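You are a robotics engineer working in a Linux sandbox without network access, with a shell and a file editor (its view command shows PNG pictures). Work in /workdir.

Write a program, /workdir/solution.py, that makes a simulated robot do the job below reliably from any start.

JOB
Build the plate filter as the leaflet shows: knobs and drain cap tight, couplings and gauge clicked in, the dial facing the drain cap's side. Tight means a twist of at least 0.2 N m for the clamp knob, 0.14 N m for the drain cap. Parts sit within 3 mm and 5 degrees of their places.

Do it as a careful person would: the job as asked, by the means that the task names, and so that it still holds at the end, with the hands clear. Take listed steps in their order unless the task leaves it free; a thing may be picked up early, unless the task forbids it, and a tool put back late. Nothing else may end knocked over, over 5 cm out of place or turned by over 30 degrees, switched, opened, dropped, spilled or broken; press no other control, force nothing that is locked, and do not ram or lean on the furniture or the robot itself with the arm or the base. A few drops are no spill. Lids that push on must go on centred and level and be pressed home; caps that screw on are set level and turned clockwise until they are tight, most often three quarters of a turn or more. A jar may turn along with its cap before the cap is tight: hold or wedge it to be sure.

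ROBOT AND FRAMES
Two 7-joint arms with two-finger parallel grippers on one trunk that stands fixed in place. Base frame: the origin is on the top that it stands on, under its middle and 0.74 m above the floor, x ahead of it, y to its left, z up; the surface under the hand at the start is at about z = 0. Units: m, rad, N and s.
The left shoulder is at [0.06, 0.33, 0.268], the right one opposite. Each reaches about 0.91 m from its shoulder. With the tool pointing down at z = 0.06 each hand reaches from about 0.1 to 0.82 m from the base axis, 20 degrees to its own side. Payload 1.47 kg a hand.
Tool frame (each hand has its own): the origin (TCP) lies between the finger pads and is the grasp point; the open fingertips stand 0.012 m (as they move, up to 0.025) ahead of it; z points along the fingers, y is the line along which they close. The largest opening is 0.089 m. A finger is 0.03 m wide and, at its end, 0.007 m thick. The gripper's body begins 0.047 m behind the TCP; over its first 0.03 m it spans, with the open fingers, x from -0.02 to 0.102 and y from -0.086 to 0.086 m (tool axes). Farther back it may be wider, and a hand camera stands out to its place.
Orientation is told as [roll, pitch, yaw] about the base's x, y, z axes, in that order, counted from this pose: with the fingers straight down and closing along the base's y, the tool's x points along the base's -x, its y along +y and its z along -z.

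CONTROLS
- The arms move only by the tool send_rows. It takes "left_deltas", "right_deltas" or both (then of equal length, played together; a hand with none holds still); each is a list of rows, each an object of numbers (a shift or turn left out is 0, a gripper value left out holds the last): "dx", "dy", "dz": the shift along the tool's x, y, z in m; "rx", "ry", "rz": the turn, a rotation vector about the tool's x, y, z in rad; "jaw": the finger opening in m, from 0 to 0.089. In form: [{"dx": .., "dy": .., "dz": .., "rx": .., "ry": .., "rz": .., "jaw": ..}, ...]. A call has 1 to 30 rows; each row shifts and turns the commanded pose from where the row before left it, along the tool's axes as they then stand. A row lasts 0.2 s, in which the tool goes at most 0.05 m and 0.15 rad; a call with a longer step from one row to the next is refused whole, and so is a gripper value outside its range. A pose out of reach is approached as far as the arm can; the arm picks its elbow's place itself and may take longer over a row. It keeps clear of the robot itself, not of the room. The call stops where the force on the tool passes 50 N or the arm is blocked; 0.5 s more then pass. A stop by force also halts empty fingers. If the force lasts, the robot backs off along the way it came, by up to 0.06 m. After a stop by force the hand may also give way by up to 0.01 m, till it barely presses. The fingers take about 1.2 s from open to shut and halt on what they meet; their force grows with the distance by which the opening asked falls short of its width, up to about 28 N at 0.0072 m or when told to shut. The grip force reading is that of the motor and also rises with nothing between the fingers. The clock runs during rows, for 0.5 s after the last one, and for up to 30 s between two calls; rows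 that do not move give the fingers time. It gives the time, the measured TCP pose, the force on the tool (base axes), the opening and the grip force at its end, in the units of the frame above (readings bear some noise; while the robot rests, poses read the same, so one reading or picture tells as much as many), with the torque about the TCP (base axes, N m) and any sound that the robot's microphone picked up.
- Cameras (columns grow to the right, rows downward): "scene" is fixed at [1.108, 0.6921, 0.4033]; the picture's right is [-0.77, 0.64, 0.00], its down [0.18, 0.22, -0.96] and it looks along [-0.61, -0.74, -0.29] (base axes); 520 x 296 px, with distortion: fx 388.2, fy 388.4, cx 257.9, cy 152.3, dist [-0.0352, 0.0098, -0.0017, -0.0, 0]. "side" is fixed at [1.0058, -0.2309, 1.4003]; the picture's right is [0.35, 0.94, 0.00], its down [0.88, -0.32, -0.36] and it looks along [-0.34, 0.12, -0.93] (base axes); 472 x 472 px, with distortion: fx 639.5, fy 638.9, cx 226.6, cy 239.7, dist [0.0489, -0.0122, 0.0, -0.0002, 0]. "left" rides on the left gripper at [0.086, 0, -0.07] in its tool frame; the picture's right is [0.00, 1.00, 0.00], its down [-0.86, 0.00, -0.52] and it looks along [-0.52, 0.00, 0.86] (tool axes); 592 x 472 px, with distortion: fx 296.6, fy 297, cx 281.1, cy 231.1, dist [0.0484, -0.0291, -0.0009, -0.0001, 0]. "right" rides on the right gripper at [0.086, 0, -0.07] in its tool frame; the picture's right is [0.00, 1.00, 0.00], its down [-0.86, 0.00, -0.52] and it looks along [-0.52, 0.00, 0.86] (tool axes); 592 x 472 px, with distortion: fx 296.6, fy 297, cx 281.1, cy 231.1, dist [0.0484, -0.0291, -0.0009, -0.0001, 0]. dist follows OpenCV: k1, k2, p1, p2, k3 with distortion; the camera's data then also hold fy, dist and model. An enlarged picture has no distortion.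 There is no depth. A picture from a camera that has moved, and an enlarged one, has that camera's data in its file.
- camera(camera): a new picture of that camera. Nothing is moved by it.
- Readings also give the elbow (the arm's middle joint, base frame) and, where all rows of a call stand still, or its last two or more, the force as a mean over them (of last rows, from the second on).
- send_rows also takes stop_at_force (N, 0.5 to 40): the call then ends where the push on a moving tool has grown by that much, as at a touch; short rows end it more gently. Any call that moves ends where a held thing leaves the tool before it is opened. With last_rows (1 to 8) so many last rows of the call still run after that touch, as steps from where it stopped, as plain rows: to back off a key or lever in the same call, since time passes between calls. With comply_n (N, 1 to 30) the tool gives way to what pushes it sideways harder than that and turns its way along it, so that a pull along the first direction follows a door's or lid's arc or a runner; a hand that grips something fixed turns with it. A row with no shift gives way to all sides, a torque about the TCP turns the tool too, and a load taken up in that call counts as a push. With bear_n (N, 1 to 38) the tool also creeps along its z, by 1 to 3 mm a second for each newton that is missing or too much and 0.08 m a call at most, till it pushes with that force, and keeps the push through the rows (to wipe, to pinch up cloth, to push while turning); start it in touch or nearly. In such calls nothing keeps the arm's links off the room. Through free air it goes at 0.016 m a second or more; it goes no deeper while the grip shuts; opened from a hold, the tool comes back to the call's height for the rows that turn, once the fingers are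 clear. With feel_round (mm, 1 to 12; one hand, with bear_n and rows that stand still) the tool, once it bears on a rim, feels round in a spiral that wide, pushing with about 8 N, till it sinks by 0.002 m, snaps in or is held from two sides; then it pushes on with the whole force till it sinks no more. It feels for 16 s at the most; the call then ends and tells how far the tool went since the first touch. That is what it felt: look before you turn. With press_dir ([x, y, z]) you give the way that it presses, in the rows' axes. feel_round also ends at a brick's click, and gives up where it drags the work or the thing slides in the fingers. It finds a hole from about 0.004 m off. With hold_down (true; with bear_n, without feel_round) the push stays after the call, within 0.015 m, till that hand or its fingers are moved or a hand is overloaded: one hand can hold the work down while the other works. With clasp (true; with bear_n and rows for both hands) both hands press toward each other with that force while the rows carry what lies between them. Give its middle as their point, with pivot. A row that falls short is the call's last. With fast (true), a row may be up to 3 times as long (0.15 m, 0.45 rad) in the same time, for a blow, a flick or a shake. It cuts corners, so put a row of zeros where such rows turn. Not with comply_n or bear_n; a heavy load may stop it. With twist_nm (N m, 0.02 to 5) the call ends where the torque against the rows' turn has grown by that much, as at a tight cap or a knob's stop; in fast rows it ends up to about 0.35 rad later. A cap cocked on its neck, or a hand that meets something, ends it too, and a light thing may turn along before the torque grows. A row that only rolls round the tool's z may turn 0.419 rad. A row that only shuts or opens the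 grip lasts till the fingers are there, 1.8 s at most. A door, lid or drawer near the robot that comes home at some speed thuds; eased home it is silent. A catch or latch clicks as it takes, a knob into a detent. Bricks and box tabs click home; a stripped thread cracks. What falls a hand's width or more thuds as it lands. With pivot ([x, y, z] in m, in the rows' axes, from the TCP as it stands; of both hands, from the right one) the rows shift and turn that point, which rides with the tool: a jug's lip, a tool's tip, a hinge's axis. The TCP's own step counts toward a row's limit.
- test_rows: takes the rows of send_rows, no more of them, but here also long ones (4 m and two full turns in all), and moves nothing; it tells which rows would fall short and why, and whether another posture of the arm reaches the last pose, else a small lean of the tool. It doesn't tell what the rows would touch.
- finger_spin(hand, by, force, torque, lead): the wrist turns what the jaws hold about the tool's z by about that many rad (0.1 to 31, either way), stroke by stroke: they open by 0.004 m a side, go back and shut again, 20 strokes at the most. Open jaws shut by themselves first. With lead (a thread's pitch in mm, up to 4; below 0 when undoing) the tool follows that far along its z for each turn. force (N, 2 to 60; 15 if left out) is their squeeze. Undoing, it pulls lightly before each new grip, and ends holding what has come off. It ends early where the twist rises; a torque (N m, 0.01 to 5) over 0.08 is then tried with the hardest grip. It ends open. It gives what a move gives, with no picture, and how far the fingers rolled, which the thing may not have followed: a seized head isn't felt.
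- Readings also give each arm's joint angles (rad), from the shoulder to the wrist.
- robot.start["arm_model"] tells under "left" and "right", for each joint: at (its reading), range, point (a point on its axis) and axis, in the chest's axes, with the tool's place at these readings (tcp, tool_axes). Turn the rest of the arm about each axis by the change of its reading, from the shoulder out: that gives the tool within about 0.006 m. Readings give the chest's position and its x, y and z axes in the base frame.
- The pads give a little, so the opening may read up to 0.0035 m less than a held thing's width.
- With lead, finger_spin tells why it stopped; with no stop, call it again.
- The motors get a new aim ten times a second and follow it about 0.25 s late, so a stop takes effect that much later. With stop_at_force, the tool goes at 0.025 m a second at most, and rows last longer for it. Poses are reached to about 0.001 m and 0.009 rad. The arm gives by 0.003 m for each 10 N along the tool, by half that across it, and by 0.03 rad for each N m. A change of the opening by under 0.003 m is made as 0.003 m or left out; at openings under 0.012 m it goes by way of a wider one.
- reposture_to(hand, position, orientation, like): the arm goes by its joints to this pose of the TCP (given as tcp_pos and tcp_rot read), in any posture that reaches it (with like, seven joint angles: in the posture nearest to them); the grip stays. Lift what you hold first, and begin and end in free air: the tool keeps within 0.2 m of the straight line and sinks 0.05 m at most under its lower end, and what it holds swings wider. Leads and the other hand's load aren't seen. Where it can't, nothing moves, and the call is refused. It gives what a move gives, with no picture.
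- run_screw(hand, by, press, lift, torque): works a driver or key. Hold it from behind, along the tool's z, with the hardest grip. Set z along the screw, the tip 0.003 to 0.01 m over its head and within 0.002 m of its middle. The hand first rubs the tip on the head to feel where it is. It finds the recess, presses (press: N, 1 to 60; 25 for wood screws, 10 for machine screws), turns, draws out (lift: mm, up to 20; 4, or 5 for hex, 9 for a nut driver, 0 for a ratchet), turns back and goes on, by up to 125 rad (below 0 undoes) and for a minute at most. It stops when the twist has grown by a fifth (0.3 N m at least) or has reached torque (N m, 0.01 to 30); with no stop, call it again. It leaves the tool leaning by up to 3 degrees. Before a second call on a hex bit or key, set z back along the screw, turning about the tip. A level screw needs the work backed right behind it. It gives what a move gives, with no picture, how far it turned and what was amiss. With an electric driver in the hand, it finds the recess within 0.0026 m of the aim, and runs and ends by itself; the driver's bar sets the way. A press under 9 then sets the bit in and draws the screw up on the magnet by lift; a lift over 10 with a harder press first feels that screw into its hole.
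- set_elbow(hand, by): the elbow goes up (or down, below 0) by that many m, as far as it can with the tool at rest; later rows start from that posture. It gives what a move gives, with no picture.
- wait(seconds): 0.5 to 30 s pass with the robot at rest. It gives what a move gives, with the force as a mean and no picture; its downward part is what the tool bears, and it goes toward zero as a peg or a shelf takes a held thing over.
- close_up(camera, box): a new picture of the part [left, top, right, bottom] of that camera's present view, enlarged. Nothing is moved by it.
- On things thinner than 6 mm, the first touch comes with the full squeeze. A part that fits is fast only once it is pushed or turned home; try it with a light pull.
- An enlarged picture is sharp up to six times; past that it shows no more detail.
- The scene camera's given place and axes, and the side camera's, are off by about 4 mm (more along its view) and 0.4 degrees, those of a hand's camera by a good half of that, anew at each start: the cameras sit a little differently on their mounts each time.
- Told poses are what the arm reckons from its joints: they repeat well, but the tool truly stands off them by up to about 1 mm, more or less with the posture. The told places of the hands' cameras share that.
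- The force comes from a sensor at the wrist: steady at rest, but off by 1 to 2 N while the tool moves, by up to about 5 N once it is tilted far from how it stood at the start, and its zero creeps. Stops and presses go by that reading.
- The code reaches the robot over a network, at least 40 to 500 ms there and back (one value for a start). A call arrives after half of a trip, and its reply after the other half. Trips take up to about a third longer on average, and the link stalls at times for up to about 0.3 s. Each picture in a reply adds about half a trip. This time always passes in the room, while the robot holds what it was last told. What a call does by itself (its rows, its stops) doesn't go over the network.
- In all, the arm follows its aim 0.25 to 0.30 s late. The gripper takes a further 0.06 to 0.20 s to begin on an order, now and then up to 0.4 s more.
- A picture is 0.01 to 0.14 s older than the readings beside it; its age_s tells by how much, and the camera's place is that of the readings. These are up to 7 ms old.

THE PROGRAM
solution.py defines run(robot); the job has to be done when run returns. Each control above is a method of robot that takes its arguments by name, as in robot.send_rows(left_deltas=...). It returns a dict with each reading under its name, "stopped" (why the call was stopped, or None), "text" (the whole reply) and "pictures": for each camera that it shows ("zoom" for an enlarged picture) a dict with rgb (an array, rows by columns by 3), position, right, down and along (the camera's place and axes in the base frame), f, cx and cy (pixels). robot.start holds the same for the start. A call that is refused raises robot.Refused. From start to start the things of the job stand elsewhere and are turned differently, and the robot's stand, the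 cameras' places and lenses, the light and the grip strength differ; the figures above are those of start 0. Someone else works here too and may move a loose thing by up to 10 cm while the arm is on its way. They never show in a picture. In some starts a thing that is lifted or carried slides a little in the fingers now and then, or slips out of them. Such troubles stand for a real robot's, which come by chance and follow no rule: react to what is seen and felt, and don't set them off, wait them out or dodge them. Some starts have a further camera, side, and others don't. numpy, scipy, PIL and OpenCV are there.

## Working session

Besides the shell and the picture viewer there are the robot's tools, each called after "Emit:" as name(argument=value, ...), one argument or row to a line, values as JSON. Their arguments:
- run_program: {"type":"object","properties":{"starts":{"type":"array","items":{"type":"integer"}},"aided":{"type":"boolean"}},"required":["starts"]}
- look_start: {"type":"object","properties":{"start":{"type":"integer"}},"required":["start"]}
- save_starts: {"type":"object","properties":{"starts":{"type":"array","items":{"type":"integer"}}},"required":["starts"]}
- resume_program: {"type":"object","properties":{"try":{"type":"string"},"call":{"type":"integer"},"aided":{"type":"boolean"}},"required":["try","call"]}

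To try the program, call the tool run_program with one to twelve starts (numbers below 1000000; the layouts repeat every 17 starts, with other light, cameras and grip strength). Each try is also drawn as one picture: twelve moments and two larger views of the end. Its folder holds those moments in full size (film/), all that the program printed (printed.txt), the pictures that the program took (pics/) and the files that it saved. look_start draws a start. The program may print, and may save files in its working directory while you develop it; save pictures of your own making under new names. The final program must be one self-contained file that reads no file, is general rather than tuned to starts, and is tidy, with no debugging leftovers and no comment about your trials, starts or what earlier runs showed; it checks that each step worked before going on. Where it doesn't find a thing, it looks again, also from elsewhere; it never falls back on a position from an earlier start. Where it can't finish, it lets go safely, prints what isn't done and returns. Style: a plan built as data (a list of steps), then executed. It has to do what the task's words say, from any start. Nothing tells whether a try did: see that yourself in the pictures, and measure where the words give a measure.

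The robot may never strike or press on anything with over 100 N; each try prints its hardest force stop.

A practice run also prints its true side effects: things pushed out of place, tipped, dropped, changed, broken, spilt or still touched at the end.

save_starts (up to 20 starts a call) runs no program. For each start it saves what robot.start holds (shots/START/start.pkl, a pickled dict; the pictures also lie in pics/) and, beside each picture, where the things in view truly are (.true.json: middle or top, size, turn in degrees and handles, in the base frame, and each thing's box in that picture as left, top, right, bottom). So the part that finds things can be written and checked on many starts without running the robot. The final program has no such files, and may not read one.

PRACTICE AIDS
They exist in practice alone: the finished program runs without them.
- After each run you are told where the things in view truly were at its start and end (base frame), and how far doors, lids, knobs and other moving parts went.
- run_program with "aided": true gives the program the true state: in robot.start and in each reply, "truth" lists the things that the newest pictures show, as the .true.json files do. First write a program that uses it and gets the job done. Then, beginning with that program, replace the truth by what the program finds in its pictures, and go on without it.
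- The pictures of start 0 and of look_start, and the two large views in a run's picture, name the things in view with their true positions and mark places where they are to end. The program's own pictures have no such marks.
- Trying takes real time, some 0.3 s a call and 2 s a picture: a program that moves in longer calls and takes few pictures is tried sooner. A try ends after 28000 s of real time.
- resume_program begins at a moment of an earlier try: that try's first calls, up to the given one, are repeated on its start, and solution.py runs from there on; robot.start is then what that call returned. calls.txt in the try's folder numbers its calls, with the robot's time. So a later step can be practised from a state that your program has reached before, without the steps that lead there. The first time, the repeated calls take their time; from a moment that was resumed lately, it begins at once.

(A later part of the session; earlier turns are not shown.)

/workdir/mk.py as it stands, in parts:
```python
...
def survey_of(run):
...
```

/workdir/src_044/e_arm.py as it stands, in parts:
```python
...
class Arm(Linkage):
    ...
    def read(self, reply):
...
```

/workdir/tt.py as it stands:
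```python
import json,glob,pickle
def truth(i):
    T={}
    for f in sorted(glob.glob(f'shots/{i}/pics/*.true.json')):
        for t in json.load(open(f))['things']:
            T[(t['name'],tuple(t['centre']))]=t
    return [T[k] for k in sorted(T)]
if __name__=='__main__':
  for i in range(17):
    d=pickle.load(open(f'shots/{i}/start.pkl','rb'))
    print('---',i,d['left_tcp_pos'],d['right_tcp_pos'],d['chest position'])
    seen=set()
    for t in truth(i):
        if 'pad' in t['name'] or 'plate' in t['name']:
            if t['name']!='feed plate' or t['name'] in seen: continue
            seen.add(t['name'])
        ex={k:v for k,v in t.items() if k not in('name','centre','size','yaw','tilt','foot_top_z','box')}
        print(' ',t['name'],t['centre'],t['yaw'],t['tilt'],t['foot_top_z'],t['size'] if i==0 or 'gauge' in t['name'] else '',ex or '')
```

View /workdir/v/a.png

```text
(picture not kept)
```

```bash
cd /workdir; cat src/h_routes.py src/f_clutter.py; cat ds.py mk.py
```

```text
# ---------------------------------------------------------------- choosing how a part gets to its place

LET_GO_ABOVE = {"pad": 3.8 * MM, "coupling": 6 * MM, "gauge": 4 * MM}      # the fingers needn't fit lower than this
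DETOUR_COST = 2.0


@dataclass(eq=False)
class Route:
    """One hand takes a part up and puts it down: in its seat, or else on the mat."""
    part: Part
    pick: Hold
    put: Hold
    seat: np.ndarray
    final: bool
    cost: float


def pick_hold(clutter, arm, grip, kind, pose):
    return best_hold(clutter, arm, grip, pose, spins_of(kind, pose), (WIDE, NARROW))


def seat_hold(clutter, arm, grip, kind, seat, picked_at):
    """The hold that puts a part in its seat: a knob with room left to turn it, the gauge facing the right way."""
    def bias(spin):
        if kind.family == "knob":
            return 0.5 * abs(arm.roll_at(spun(seat, spin) @ grip.tool) + 2.0)
        return 2 * (kind.family == "gauge") * angle_between(heading(spin), heading(picked_at))
    spins = spread(24) if kind.family in ("knob", "gauge") else SPINS[kind.family]
    return best_hold(clutter, arm, grip, raised(seat, LET_GO_ABOVE.get(kind.family, 0)), picked_at + spins, (NARROW,), bias)


def direct_route(bench, part, seat, arms):
    kind, clutter, best = part.kind, bench.clutter(part), None
    for grip, arm in itertools.product(sorted(GRIPS[kind.family], key=lambda g: g.cost), arms):
        bound = best.cost - 0.3 if best else np.inf
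        if grip.cost > bound:
            break
        pick = pick_hold(clutter, arm, grip, kind, squared_up(kind, part.pose))
        put = pick and grip.cost + pick.cost < bound and seat_hold(clutter, arm, grip, kind, seat, pick.spin)
        if put and (not best or grip.cost + pick.cost + put.cost < best.cost):
            best = Route(part, pick, put, seat, True, grip.cost + pick.cost + put.cost)
    return best


def free_spots(bench, clutter, kind):
    """Places on the mat with room for a part, well apart; first those that both arms reach with ease."""
    grid = itertools.product(range(MAT[0] + 35, MAT[1] - 34, 12), range(MAT[2] + 35, MAT[3] - 34, 12), [0])
    grid = apply(bench.mat, np.array(list(grid)) * MM)
    grid = grid[clutter.distance(grid + Z * 4 * MM) > 3 * MM]
    standing = clutter.cloud[clutter.cloud[:, 2] > bench.mat[2, 3] + 2 * MM]
    room = KDTree(standing[:, :2]).query(grid[:, :2])[0] - kind.shape.reach
    stretch = np.max([np.linalg.norm(grid - arm.shoulder, axis=1) for arm in bench.arms], axis=0)
    spots = []
    for k in np.argsort(stretch - 4 * np.minimum(room, 0.03)):
        if room[k] > 5 * MM and all(flat_distance(grid[k], spot) > 0.045 for spot in spots):
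            spots.append(grid[k])
    return spots


def lying_at(kind, R, spot):
    pose = resting(kind, R, spot, spot[2] + 0.5 * MM)
    return squared_up(kind, shifted(pose, (spot - apply(pose, kind.shape.middle)) * LEVEL))


def best_few(holds, count):
    """The best few holds of each arm, with the hand leant in as many ways as there are."""
    chosen = {}
    for hold in sorted(filter(None, holds), key=lambda hold: hold.cost + hold.grip.cost):
        chosen.setdefault(hold.arm, {}).setdefault(tuple(hold.grip.tool[:3, 0].round(2)), hold)
    return [hold for ways in chosen.values() for hold in list(ways.values())[:count]]


def onward_holds(bench, clutter, kind, seat, spot):
    """Holds that lead on from the mat: to the seat, or at a higher cost to standing upright on a spot."""
    facing = np.pi * (kind.family == "gauge")
    seating = best_few((seat_hold(clutter, arm, g, kind, seat, facing)
                        for arm in bench.arms for g in GRIPS[kind.family] if g.cost < 1.2), 2)
    upright = lying_at(kind, np.eye(3), spot)
    righting = best_few((best_hold(clutter, arm, g, upright, SPINS[kind.family], (NARROW,))
                         for arm in bench.arms for g in SPARE_GRIPS.get(kind.family, []) if kind.family in ("knob", "cap")), 2)
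    return seating + [replace(hold, cost=hold.cost + 2 * DETOUR_COST) for hold in righting]


def detour(bench, part, seat, arms, usable):
    """A route to a spot on the mat from which the part can go on."""
    kind, clutter = part.kind, bench.clutter(part)
    spots = free_spots(bench, clutter, kind)[:14]
    firsts = best_few((pick_hold(clutter, arm, g, kind, squared_up(kind, part.pose)) for arm in arms for g in usable), 5)
    if not firsts or not spots:
        return None
    lasts, best = onward_holds(bench, clutter, kind, seat, spots[0]), None
    for tried, spot in enumerate(spots):
        for pose in (lying_at(kind, R, spot) for R in rests(kind)):
            if tilt_of(pose) > tilt_of(part.pose) + 0.6 and kind.family not in ("coupling", "gauge"):
                continue
            onward = ((last, pick_hold(clutter, last.arm, last.grip, kind, pose)) for last in lasts
                      if not best or last.cost + last.grip.cost < best.cost - 0.5)
            rest = min((last.cost + last.grip.cost + pick.cost for last, pick in onward if pick), default=np.inf)
            for pick in firsts:
                cost = rest + pick.cost + pick.grip.cost
                if cost < (best.cost - 0.2 if best else np.inf):
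                    put = best_hold(clutter, pick.arm, pick.grip, pose, spins_of(kind, pose), (NARROW,))
                    if put and (not best or cost + put.cost < best.cost):
                        best = Route(part, pick, put, pose, False, cost + put.cost)
        if best and best.cost < 3 + 2 * tried:
            break
    return best


def best_route(bench, parts, seat, arms):
    """The easiest way for one of these parts toward a seat, or None."""
    family, routes = parts[0].kind.family, [route for part in parts if (route := direct_route(bench, part, seat, arms))]
    if min((route.cost for route in routes), default=np.inf) > DETOUR_COST + 2:
        usable = GRIPS[family] + SPARE_GRIPS.get(family, [])
        routes += [route for part in parts if (route := detour(bench, part, seat, arms, usable))]
    if not routes:
        routes = [route for part in parts if (route := detour(bench, part, seat, arms, awkward_grips(family)))]
    return min(routes, key=lambda route: route.cost + DETOUR_COST * (not route.final), default=None)


# ---------------------------------------------------------------- keeping the hand clear

BODY = [(np.add(lo, hi) / 2 * MM, np.subtract(hi, lo) / 2 * MM) for lo, hi in (
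    ((-30, -53, -90), (30, 53, -45)), ((-43, -53, -165), (43, 53, -88)), ((-65, -21, -124), (-30, 21, -79)),
    ((68, -18, -108), (111, 18, -60)), ((52, -18, -125), (75, 18, -92)), ((30, -18, -165), (100, 18, -105)))]
CORNERS = np.array(list(itertools.product((-1, 1), repeat=3)))
TIP_EDGES = np.array(list(itertools.product(np.linspace(-1, 1, 9), (-1, 1), (0.5, 1))))


class Clutter:
    """Everything that a hand might meet, as shapes with their poses."""

    def __init__(self, things):
        self.things = [(shape, inverse(pose)) for shape, pose in things]
        self.middles = np.array([apply(pose, shape.middle) for shape, pose in things])
        self.reaches = np.array([[shape.reach] for shape, _ in things])
        self.cloud = np.asfortranarray(np.vstack([apply(pose, shape.skin) for shape, pose in things]))

    def distance(self, points, within=0.03):
        """How far each point is from the nearest thing, up to a limit."""
        d = np.full(len(points), within)
        for (shape, to_shape), close in zip(self.things, cdist(self.middles, points) < self.reaches + within):
            if close.any():
                d[close] = np.minimum(d[close], shape.distance(apply(to_shape, points[close])))
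        return d

    def gaps(self, arm, tool, opening, load=None):
        """The least gap that the hand and wrist leave at a pose, and the gap to the things' edges alone."""
        boxes = finger_boxes(opening) + BODY
        if load is not None:
            skin = apply(load.pose, load.kind.shape.skin)
            boxes.append(((skin.max(0) + skin.min(0)) / 2, (skin.max(0) - skin.min(0)) / 2))
        cloud = tool[:3, :3].T @ (self.cloud.T - tool[:3, 3:])
        cloud = cloud[:, (np.abs(cloud[0] - 0.02) < 0.115) & (np.abs(cloud[1]) < 0.115) & (np.abs(cloud[2] + 0.04) < 0.15)]
        to_edges = 0.03
        for middle, half in boxes if cloud.size else ():
            out = [np.abs(cloud[k] - middle[k]) - half[k] for k in range(3)]
            outside = np.sqrt(sum(np.maximum(each, 0) ** 2 for each in out))
            to_edges = min(to_edges, (outside + np.minimum(np.maximum.reduce(out), 0)).min())
        if to_edges < 0:
            return to_edges, to_edges
        probes = np.vstack([m + h * CORNERS for m, h in boxes] + [m + h * TIP_EDGES for m, h in boxes[:2]])
        end, way = arm.forearm(tool)
        balls = np.array([apply(tool, (0, 0, -0.19)), apply(tool, WRIST), end, end - 0.09 * way, end - 0.18 * way])
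        to_wrist = (self.distance(balls, 0.12) - (0.055, 0.065, 0.08, 0.075, 0.07)).min()
        return min(to_edges, to_wrist, self.distance(apply(tool, probes)).min()), to_edges

    def in_sight(self, point, eye):
        ray = point + unit(eye - point) * np.arange(0.02, np.linalg.norm(eye - point), 0.005)[:, None]
        return self.distance(ray).min() > 0.004


# ---------------------------------------------------------------- ways to hold a part

@dataclass(eq=False)
class Grip:
    tool: np.ndarray      # the tool's pose in the part's frame
    width: float
    cost: float


def grip(width, height, depth=0.0, lean=0.0, slide=0.0, camera=0.0, cost=0.0):
    """A grip (mm, degrees) with the fingertips reaching by depth past a height on the axis, the hand leant toward x."""
    R = tool_axes(np.radians(camera), Y * np.radians(lean))
    tips = Z * height + R[:, 2] * depth + R[:, 0] * slide
    return Grip(frame(R, tips * MM - R[:, 2] * fingertip(width * MM)), width * MM, cost)


def grips(width, heights, leans=(0,), depths=(0,), slides=(0,), cameras=(0,), cost=0.0):
    """Every blend of these choices; the earlier entries of each list are the better ones."""
    choices = itertools.product(*map(enumerate, (heights, leans, depths, slides, cameras)))
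    return [grip(width, height, depth, lean, slide, camera, cost + 0.7 * h + 0.15 * i + 0.35 * j + 0.15 * k + 0.2 * n)
            for (h, height), (i, lean), (j, depth), (k, slide), (n, camera) in choices]


GRIPS = {       # with which a part can be put in its place
    "plate": grips(56, (1, 2.2, 4, 6, 7.8), cameras=(90,))
    + grips(56, (1, 2.2, 4, 7.8), slides=(0, 9, -9), cameras=(101, 79, 112, 68), cost=1.2),
    "head": grips(56, (2, 4, 7, 9.5), cameras=(90,)) + grips(56, (4, 9.5), slides=(0, 9, -9), cameras=(105, 75), cost=1.8),
    "pad": grips(46, (0, 1.4)) + grips(46, (2.6, 3.8), cost=2)
    + grips(46, (2.7,), (18, 28), slides=(-11.5,), cost=2.1) + grips(46, (2.7,), (18, 28), slides=(11.5,), cameras=(180,), cost=2.1),
    "knob": grips(27.5, (16, 21)),
    "cap": grips(25.7, (4, 8)) + grips(25.7, (7,), (15, 25), cameras=(0, 180), cost=0.6),
    "coupling": grips(20, (22,), (60, 52), (2.5, 1.2), (0, -3, -6), (180,))
    + grips(20, (22,), (68, 75), (2.5, 1.2), (4.5, 2.5), (180,), cost=0.15)
    + grips(20, (22,), (45, 38), (2.5, 1.2), (6, 9), cost=0.8),
    "gauge": grips(40, (54,), (50, 60, 42, 70), (3, 1, -1.5), (8, 4))
    + grips(40, (54,), (62, 69, 75), (3, 1, -1.5), (-7, -3), (180,)),
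}
BOTH_WAYS, ENDWISE = (0, 180), (90, 270)
SPARE_GRIPS = {     # with which it can only be laid down elsewhere, or another way up
    "knob": grips(28.5, (24.5,), (45, 60, 90, 120, 135), (8, 5, 2), (0,), BOTH_WAYS, 1)
    + grips(28.5, (24.5,), (90,), (5, 2), (9, -9), BOTH_WAYS, 1.5) + grips(16.8, (3,), (90,), (4, 1), (0,), BOTH_WAYS, 1.5)
    + grips(30, (15,), (90,), (4, 0, -3), (0, 8, -8), ENDWISE, 1.5) + grips(28.5, (28,), (180,), cost=1),
    "cap": grips(25.7, (12,), (30, 38), (2, 0.8), (2.6,), cost=1) + grips(25.7, (12,), (30, 38), (2, 0.8), (-2.6,), (180,), 1)
    + grips(25.7, (9,), (60, 90, 120), (3,), (0,), BOTH_WAYS, 1) + grips(17, (8.5,), (90,), (3, -3), (0,), ENDWISE, 1.5),
    "coupling": grips(20, (21,), (90, 105, 120), (5, 2.5, 0.6), (0, 7, -7), BOTH_WAYS)
    + grips(49, (24.5,), (90,), (4, 1), (0, 8, -8), ENDWISE, 1.5),
    "gauge": grips(40, (54,), (90, 105, 120), (5, 1.5, -2.5), (0, 7, -7), BOTH_WAYS)
    + grips(40, (54,), (90,), (4, -2.5), (0,), (28, -28, 152, 208), 0.5) + grips(74, (37,), (90,), (4, 1), (0,), ENDWISE, 2),
}
WAISTS = {      # widths and heights at which a part that lies in a tight corner can be pinched
    "coupling": ((20, 21), (10, 7), (9.5, 39)), "gauge": ((15.6, 25), (10, 7)), "knob": ((16.8, 6),), "cap": ((25.7, 9),)}
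SPINS = {"plate": spread(2), "head": spread(2), "pad": spread(24), "knob": spread(6), "cap": spread(24),
         "coupling": spread(18), "gauge": spread(2)}
ROUND = ("pad", "cap", "coupling")
LEAST_GAP, WIDE, NARROW = 0.6 * MM, 15 * MM, 7 * MM


def awkward_grips(family):
    """Many more ways to get a lying part out of a tight corner."""
    rolls = (0, 0.5, -0.5, 0.9, -0.9) if family == "gauge" else (0,)
    return [replace(g, tool=frame(turn(Z * angle)) @ g.tool) for angle in rolls for width, height in WAISTS.get(family, ())
            for g in grips(width, (height,), (90, 62, 118, 45, 135), (3.5, 0.3), (0, 11.5, -11.5), BOTH_WAYS, 4 - 0.1 * width)]


@dataclass(eq=False)
class Hold:
    """A grip of an arm on a part at some pose, the part spun about its axis as its symmetry allows."""
    arm: Arm
    grip: Grip
    spin: float
    tool: np.ndarray
    opening: float
    cost: float


def best_hold(clutter, arm, grip, pose, spins, slacks, bias=None):
    """The easiest clear way for an arm to have this grip on a part at a pose, or None."""
    tools = [spun(pose, spin) @ grip.tool for spin in spins]
    costs = [arm.strain(tool) + (bias(spin) if bias else 0) for spin, tool in zip(spins, tools)]
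    best = None
    for k in np.argsort(costs):
        if costs[k] >= (best.cost - 0.05 if best else np.inf):
            break
        for tight, slack in enumerate(slacks):
            cost = costs[k] + 0.5 * tight
            for height, ample in ((0, 5 * MM), (0.015, 14 * MM), (0.04, 14 * MM)):
                gap, room = clutter.gaps(arm, raised(tools[k], height), grip.width + slack)
                cost += max(1 - room / ample, 0) ** 2
                if gap < LEAST_GAP or best and cost >= best.cost:
                    break
            else:
                best = Hold(arm, grip, spins[k], tools[k], grip.width + slack, cost)
    return best


def tilt_of(pose):
    return angle_between(pose[:3, 2], Z)


def squared_up(kind, pose):
    """A round part's pose, spun so that its x points as far up as it can."""
    if kind.family not in ROUND:
        return pose
    up = Z @ pose[:3, :3] + 0.02 * X @ pose[:3, :3]
    return spun(pose, np.arctan2(up[1], up[0]))


def spins_of(kind, pose):
    return spread(12) if kind.family == "knob" and tilt_of(pose) > 0.8 else SPINS[kind.family]
exec(open('/workdir/dev.py').read())
import json,re
from pm import picmap
np.set_printoptions(precision=3,suppress=True,linewidth=200)
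def view_of(png,mount=np.eye(4),gains=1.0):
    d=json.load(open(png[:-3]+'json')); d={k:(np.array(v) if isinstance(v,list) else v) for k,v in d.items()}; d['rgb']=np.array(Image.open(png).convert('RGB'))
    return View(d,mount,camera_pose(d)@inverse(MOUNT),OPEN,gains)
def dataset():
    out=[]
    for run in sorted(os.listdir('/workdir/runs')):
        if not re.match('03[67]|040',run): continue
        m={c:p for c,t,p in picmap(run)[0]}; step=0; arm=0
        for l in open(f'/workdir/runs/{run}/dbg.txt'):
            if '=== STEP' in l: step=int(l.split('STEP')[1].split()[0])
            if r:=re.search(r'ROUTE .* pick ([lr])',l): arm='lr'.index(r[1])
            if 1<=step<=10 and (r:=re.match(r'\s*(\d+).*sight (\w+ \w+) ([\d.]+) .*nv 1',l)):
                f=f'/workdir/runs/{run}/step{step+1:02d}.pkl'
                if not os.path.exists(f) or int(r[1]) not in m: continue
                st=pickle.load(open(f,'rb'))
                if st['calls']!=int(r[1]): continue
                out.append((run,step,r[2],m[int(r[1])],st,arm))
    return out
def load(e):
    run,step,name,png,st,arm=e
    v=view_of(png,st['arms'][arm]['mount_error'],st['arms'][arm]['gains'])
    built=[Part(KINDS[n],p,s) for n,p,s in st['built']]
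    plate=[p for p in built if p.kind.family=='plate'][-1]
    v.in_the_way=[(BASE,st['base'])]+[(p.kind.shape,p.pose) for p in built if p.pose[2,3]<plate.pose[2,3]+0.004]
    return v,plate,built,st
exec(open('/workdir/ds.py').read())
def fp(T): return '(%.2f %.2f %.2f|t%.2f y%.2f)'%(*(T[:3,3]*1000),np.degrees(tilt_of(T)),np.degrees(np.arctan2(T[1,1],T[0,1]))-90)
def survey_of(run):
    m=picmap(run)[0]; F=[json.load(open(p[:-3]+'json'))['f'] for c,t,p in m]
    pair=lambda k: m[k+1][0]==m[k][0]+1
    base,s=find_base([view_of(p) for c,t,p in m[:3]]); base=frame(axes_from(Z,base[:3,1]),(*base[:2,3],0.008))
    k=3; arms=[]; scans=[]
    for arm in range(2):
        cal=[]
        while not pair(k): cal.append(m[k][2]); k+=1
        views=[view_of(p) for p in cal]; tr=[]
        for spin, shift in ((0, 0), (-0.012, 0), (0.012, 0), (0, 2.5 * MM), (0, -2.5 * MM)):
            for view in views: view.camera = view.told
            b, score = fit(BASE, shifted(spun(base, spin), X * shift), views, STANDING, COARSE, calibrate=True)
            tr.append((score,b,inverse(views[0].told)@views[0].camera))
        score,b,mount=max(tr,key=lambda t:t[0]); base=frame(axes_from(Z,b[:3,1]),(*b[:2,3],0.008)); gains=mat_gains(views,base)
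        arms.append(dict(mount_error=mount,gains=gains,jaw=OPEN)); print(len(cal),score,fp(base))
        while pair(k): scans+=[view_of(m[j][2],mount,gains) for j in(k,k+1)]; k+=2
    leaflet=find_leaflet(scans,base)
    for v in scans: v.in_the_way=[(BASE,base)]
    parts=find_parts(scans,list(KINDS.values()),base,leaflet,[],0.42)
    for p in parts: print(p.kind.name,'%.2f'%p.score,fp(p.pose))
    return base,leaflet,arms,parts
if __name__=='__main__':
    base,leaflet,arms,parts=survey_of('041_start1004')
    pickle.dump((base,leaflet,arms,[(p.kind.name,p.pose,p.score) for p in parts]),open('s1004.pkl','wb'))
```

```bash
cd /workdir; cat dev.py; cat > t12.py <<'E'
__name__='x'
exec(open('/workdir/mk.py').read())
for r in('044_start1023','044_start1021'):
    base,leaflet,arms,parts=survey_of(r)
    pickle.dump((base,leaflet,arms,[(p.kind.name,p.pose,p.score) for p in parts]),open('s%s.pkl'%r[-4:],'wb'))
E
time python t12.py
```

```text
import pickle,sys,time,glob,os
for f in sorted(glob.glob('/workdir/src/*.py')): exec(compile(open(f).read(),f,'exec'))
from xl import rpy
from PIL import Image
from tt import truth
TN={'feed plate':'feed plate','drain plate':'drain plate','coarse pad':'coarse pad','fine pad':'fine pad','filter head':'head','clamp knob':'knob','drain cap':'drain cap','inlet coupling':'red coupling','outlet coupling':'blue coupling'}
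def draw(v,things,scale=1):
    im=cv2.resize(v.rgb,None,fx=scale,fy=scale).copy()
    for shape,pose in things:
        m=EdgeMatch(shape,pose,v,0.001)
        if m.count:
            px,_=v.project(apply(pose,m.points)); vote=m.pull(pose,0.0003)[2]
            for p,w in zip(px,vote): cv2.circle(im,tuple(int(round(x)) for x in (p+0.5)*scale-0.5),1,(0,255,255) if w>0.4 else (255,0,255),-1)
    return im
def sheet(ims,out,cols=3,scale=1):
    h=max(i.shape[0] for i in ims);w=max(i.shape[1] for i in ims)
    W=Image.new('RGB',(w*cols,h*((len(ims)+cols-1)//cols)))
    for k,i in enumerate(ims): W.paste(Image.fromarray(i),((k%cols)*w,(k//cols)*h))
    W.resize((int(W.size[0]*scale),int(W.size[1]*scale)),Image.LANCZOS).save(out)
def compare(parts,T,verbose=True):
    used=set();bad=[];out=[]
    for t in T:
        c=[p for p in parts if p.kind.name==TN[t['name']]]
        cen=lambda p: apply(p.pose,(p.kind.shape.skin.min(0)+p.kind.shape.skin.max(0))/2)
        p=min(c,key=lambda p:np.linalg.norm(cen(p)-t['centre']),default=None)
        if p is None or np.linalg.norm(cen(p)-t['centre'])>0.012: bad.append(('MISS',t['name'],t['centre'])); continue
        used.add(id(p)); tilt=np.degrees(np.arccos(np.clip(p.pose[2,2],-1,1)))
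        e=np.linalg.norm(cen(p)-t['centre'])*1000
        out.append('%s %.2f e%.0f t%+.0f'%(p.kind.name[:6],p.score,e,tilt-t['tilt']))
    for p in parts:
        if id(p) not in used: bad.append(('extra',p.kind.name,p.middle.round(3).tolist(),round(p.score,2),round(np.degrees(np.arccos(np.clip(p.pose[2,2],-1,1))))))
    if verbose: print('  ','; '.join(out))
    print('  ',bad)
def load_stock(f):
    ds,base,lf=pickle.load(open(f,'rb')); V=[]
    for d in ds:
        v=View.__new__(View); vars(v).update(d); v.tones=cv2.GaussianBlur(np.sqrt(v.rgb.astype(np.float32)+4),(0,0),0.9); v.in_the_way=[(BASE,base)]; V.append(v)
    return V,base,lf
COL=dict(green=(0,120,0),orange=(255,128,0),brown=(130,80,30),yellow=(255,255,0),red=(255,0,0),blue=(0,0,255),white=(255,255,255),steel=(170,170,170),grey=(90,90,90),black=(0,0,0))
def labels(v):
    colour_mask(v,('red',)); return np.array([COL[n] for n in COLOUR_NAMES],np.uint8)[v.labels]
import json
def pic_view(run,n,side,state=None,opening=0.089):
    d=json.load(open(f'/workdir/runs/{run}/pics/{n:03d}_zoom.json')); d['rgb']=np.array(Image.open(f'/workdir/runs/{run}/pics/{n:03d}_zoom.png').convert('RGB'))
    st=pickle.load(open(state or sorted(glob.glob(f'/workdir/runs/{run}/step*.pkl'))[-1],'rb')); a=st['arms'][side=='right']
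    Rc=np.column_stack([d['right'],d['down'],d['along']]); M=np.column_stack([[0,1,0],[-0.856,0,-0.517],[-0.517,0,0.856]])
    R=Rotation.from_matrix(Rc@M.T).as_matrix()
    return View(d,a['mount_error'],frame(R,np.array(d['position'])-R@CAMERA),opening,a['gains'])
6 0.7358885479663926 (499.88 19.24 8.00|t0.00 y-0.02)
6 0.7275706117569898 (500.83 19.02 8.00|t0.00 y-0.15)
fine pad 0.92 (564.77 249.27 16.74|t2.04 y2.55)
coarse pad 0.80 (564.74 169.27 16.84|t2.28 y-0.57)
fine pad 0.79 (644.81 169.18 16.19|t1.69 y1.15)
fine pad 0.78 (644.79 249.18 16.74|t2.41 y-2.03)
feed plate 0.78 (534.91 -315.87 16.63|t0.93 y-0.08)
feed plate 0.77 (534.95 -170.89 16.26|t0.50 y-0.09)
coarse pad 0.74 (645.63 329.18 14.77|t2.47 y1.06)
feed plate 0.70 (434.26 -315.39 15.16|t2.85 y-0.32)
drain plate 0.68 (635.25 -315.92 14.99|t1.86 y0.03)
gauge 0.68 (318.69 308.85 9.47|t89.19 y-66.52)
drain plate 0.66 (635.21 -171.16 15.48|t1.52 y-0.21)
drain cap 0.65 (513.23 385.09 9.15|t2.29 y-4.32)
head 0.60 (424.89 -187.51 15.53|t0.21 y12.98)
knob 0.60 (459.01 156.14 8.73|t0.72 y32.42)
knob 0.57 (384.83 89.36 8.44|t0.05 y43.00)
blue coupling 0.52 (737.54 209.85 9.01|t87.95 y-218.97)
red coupling 0.52 (637.23 52.86 17.85|t92.22 y-198.46)
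knob 0.46 (274.68 -181.32 24.76|t81.04 y-15.36)
knob 0.43 (698.75 241.37 8.63|t60.84 y-2.00)
6 0.6929107033956305 (500.00 -30.50 8.00|t0.00 y-0.06)
6 0.7817781608647244 (499.25 -29.94 8.00|t0.00 y0.02)
fine pad 0.93 (565.12 199.48 16.59|t2.47 y2.31)
feed plate 0.86 (534.02 -365.21 15.07|t0.79 y0.00)
feed plate 0.85 (534.01 -219.92 14.97|t0.63 y-0.03)
fine pad 0.79 (645.21 199.23 16.52|t2.35 y1.23)
drain plate 0.77 (634.41 -219.83 14.23|t1.46 y0.11)
feed plate 0.76 (433.11 -364.99 13.82|t2.70 y-0.23)
drain plate 0.76 (634.55 -364.98 13.73|t1.68 y0.23)
coarse pad 0.74 (564.43 119.68 18.40|t1.18 y-1.55)
coarse pad 0.72 (645.44 279.34 16.21|t2.69 y-5.87)
head 0.72 (426.86 -237.07 13.80|t10.99 y61.30)
fine pad 0.72 (643.86 119.31 18.24|t1.55 y0.36)
gauge 0.68 (408.93 277.06 16.81|t89.26 y44.45)
drain cap 0.65 (574.73 304.96 10.95|t9.85 y4.02)
knob 0.60 (435.79 150.69 15.76|t75.05 y-250.53)
red coupling 0.57 (388.93 -50.54 18.34|t91.98 y-28.25)
knob 0.55 (625.83 27.74 9.77|t0.55 y-4.10)
real	1m20.897s
user	1m18.959s
sys	0m0.913s
```

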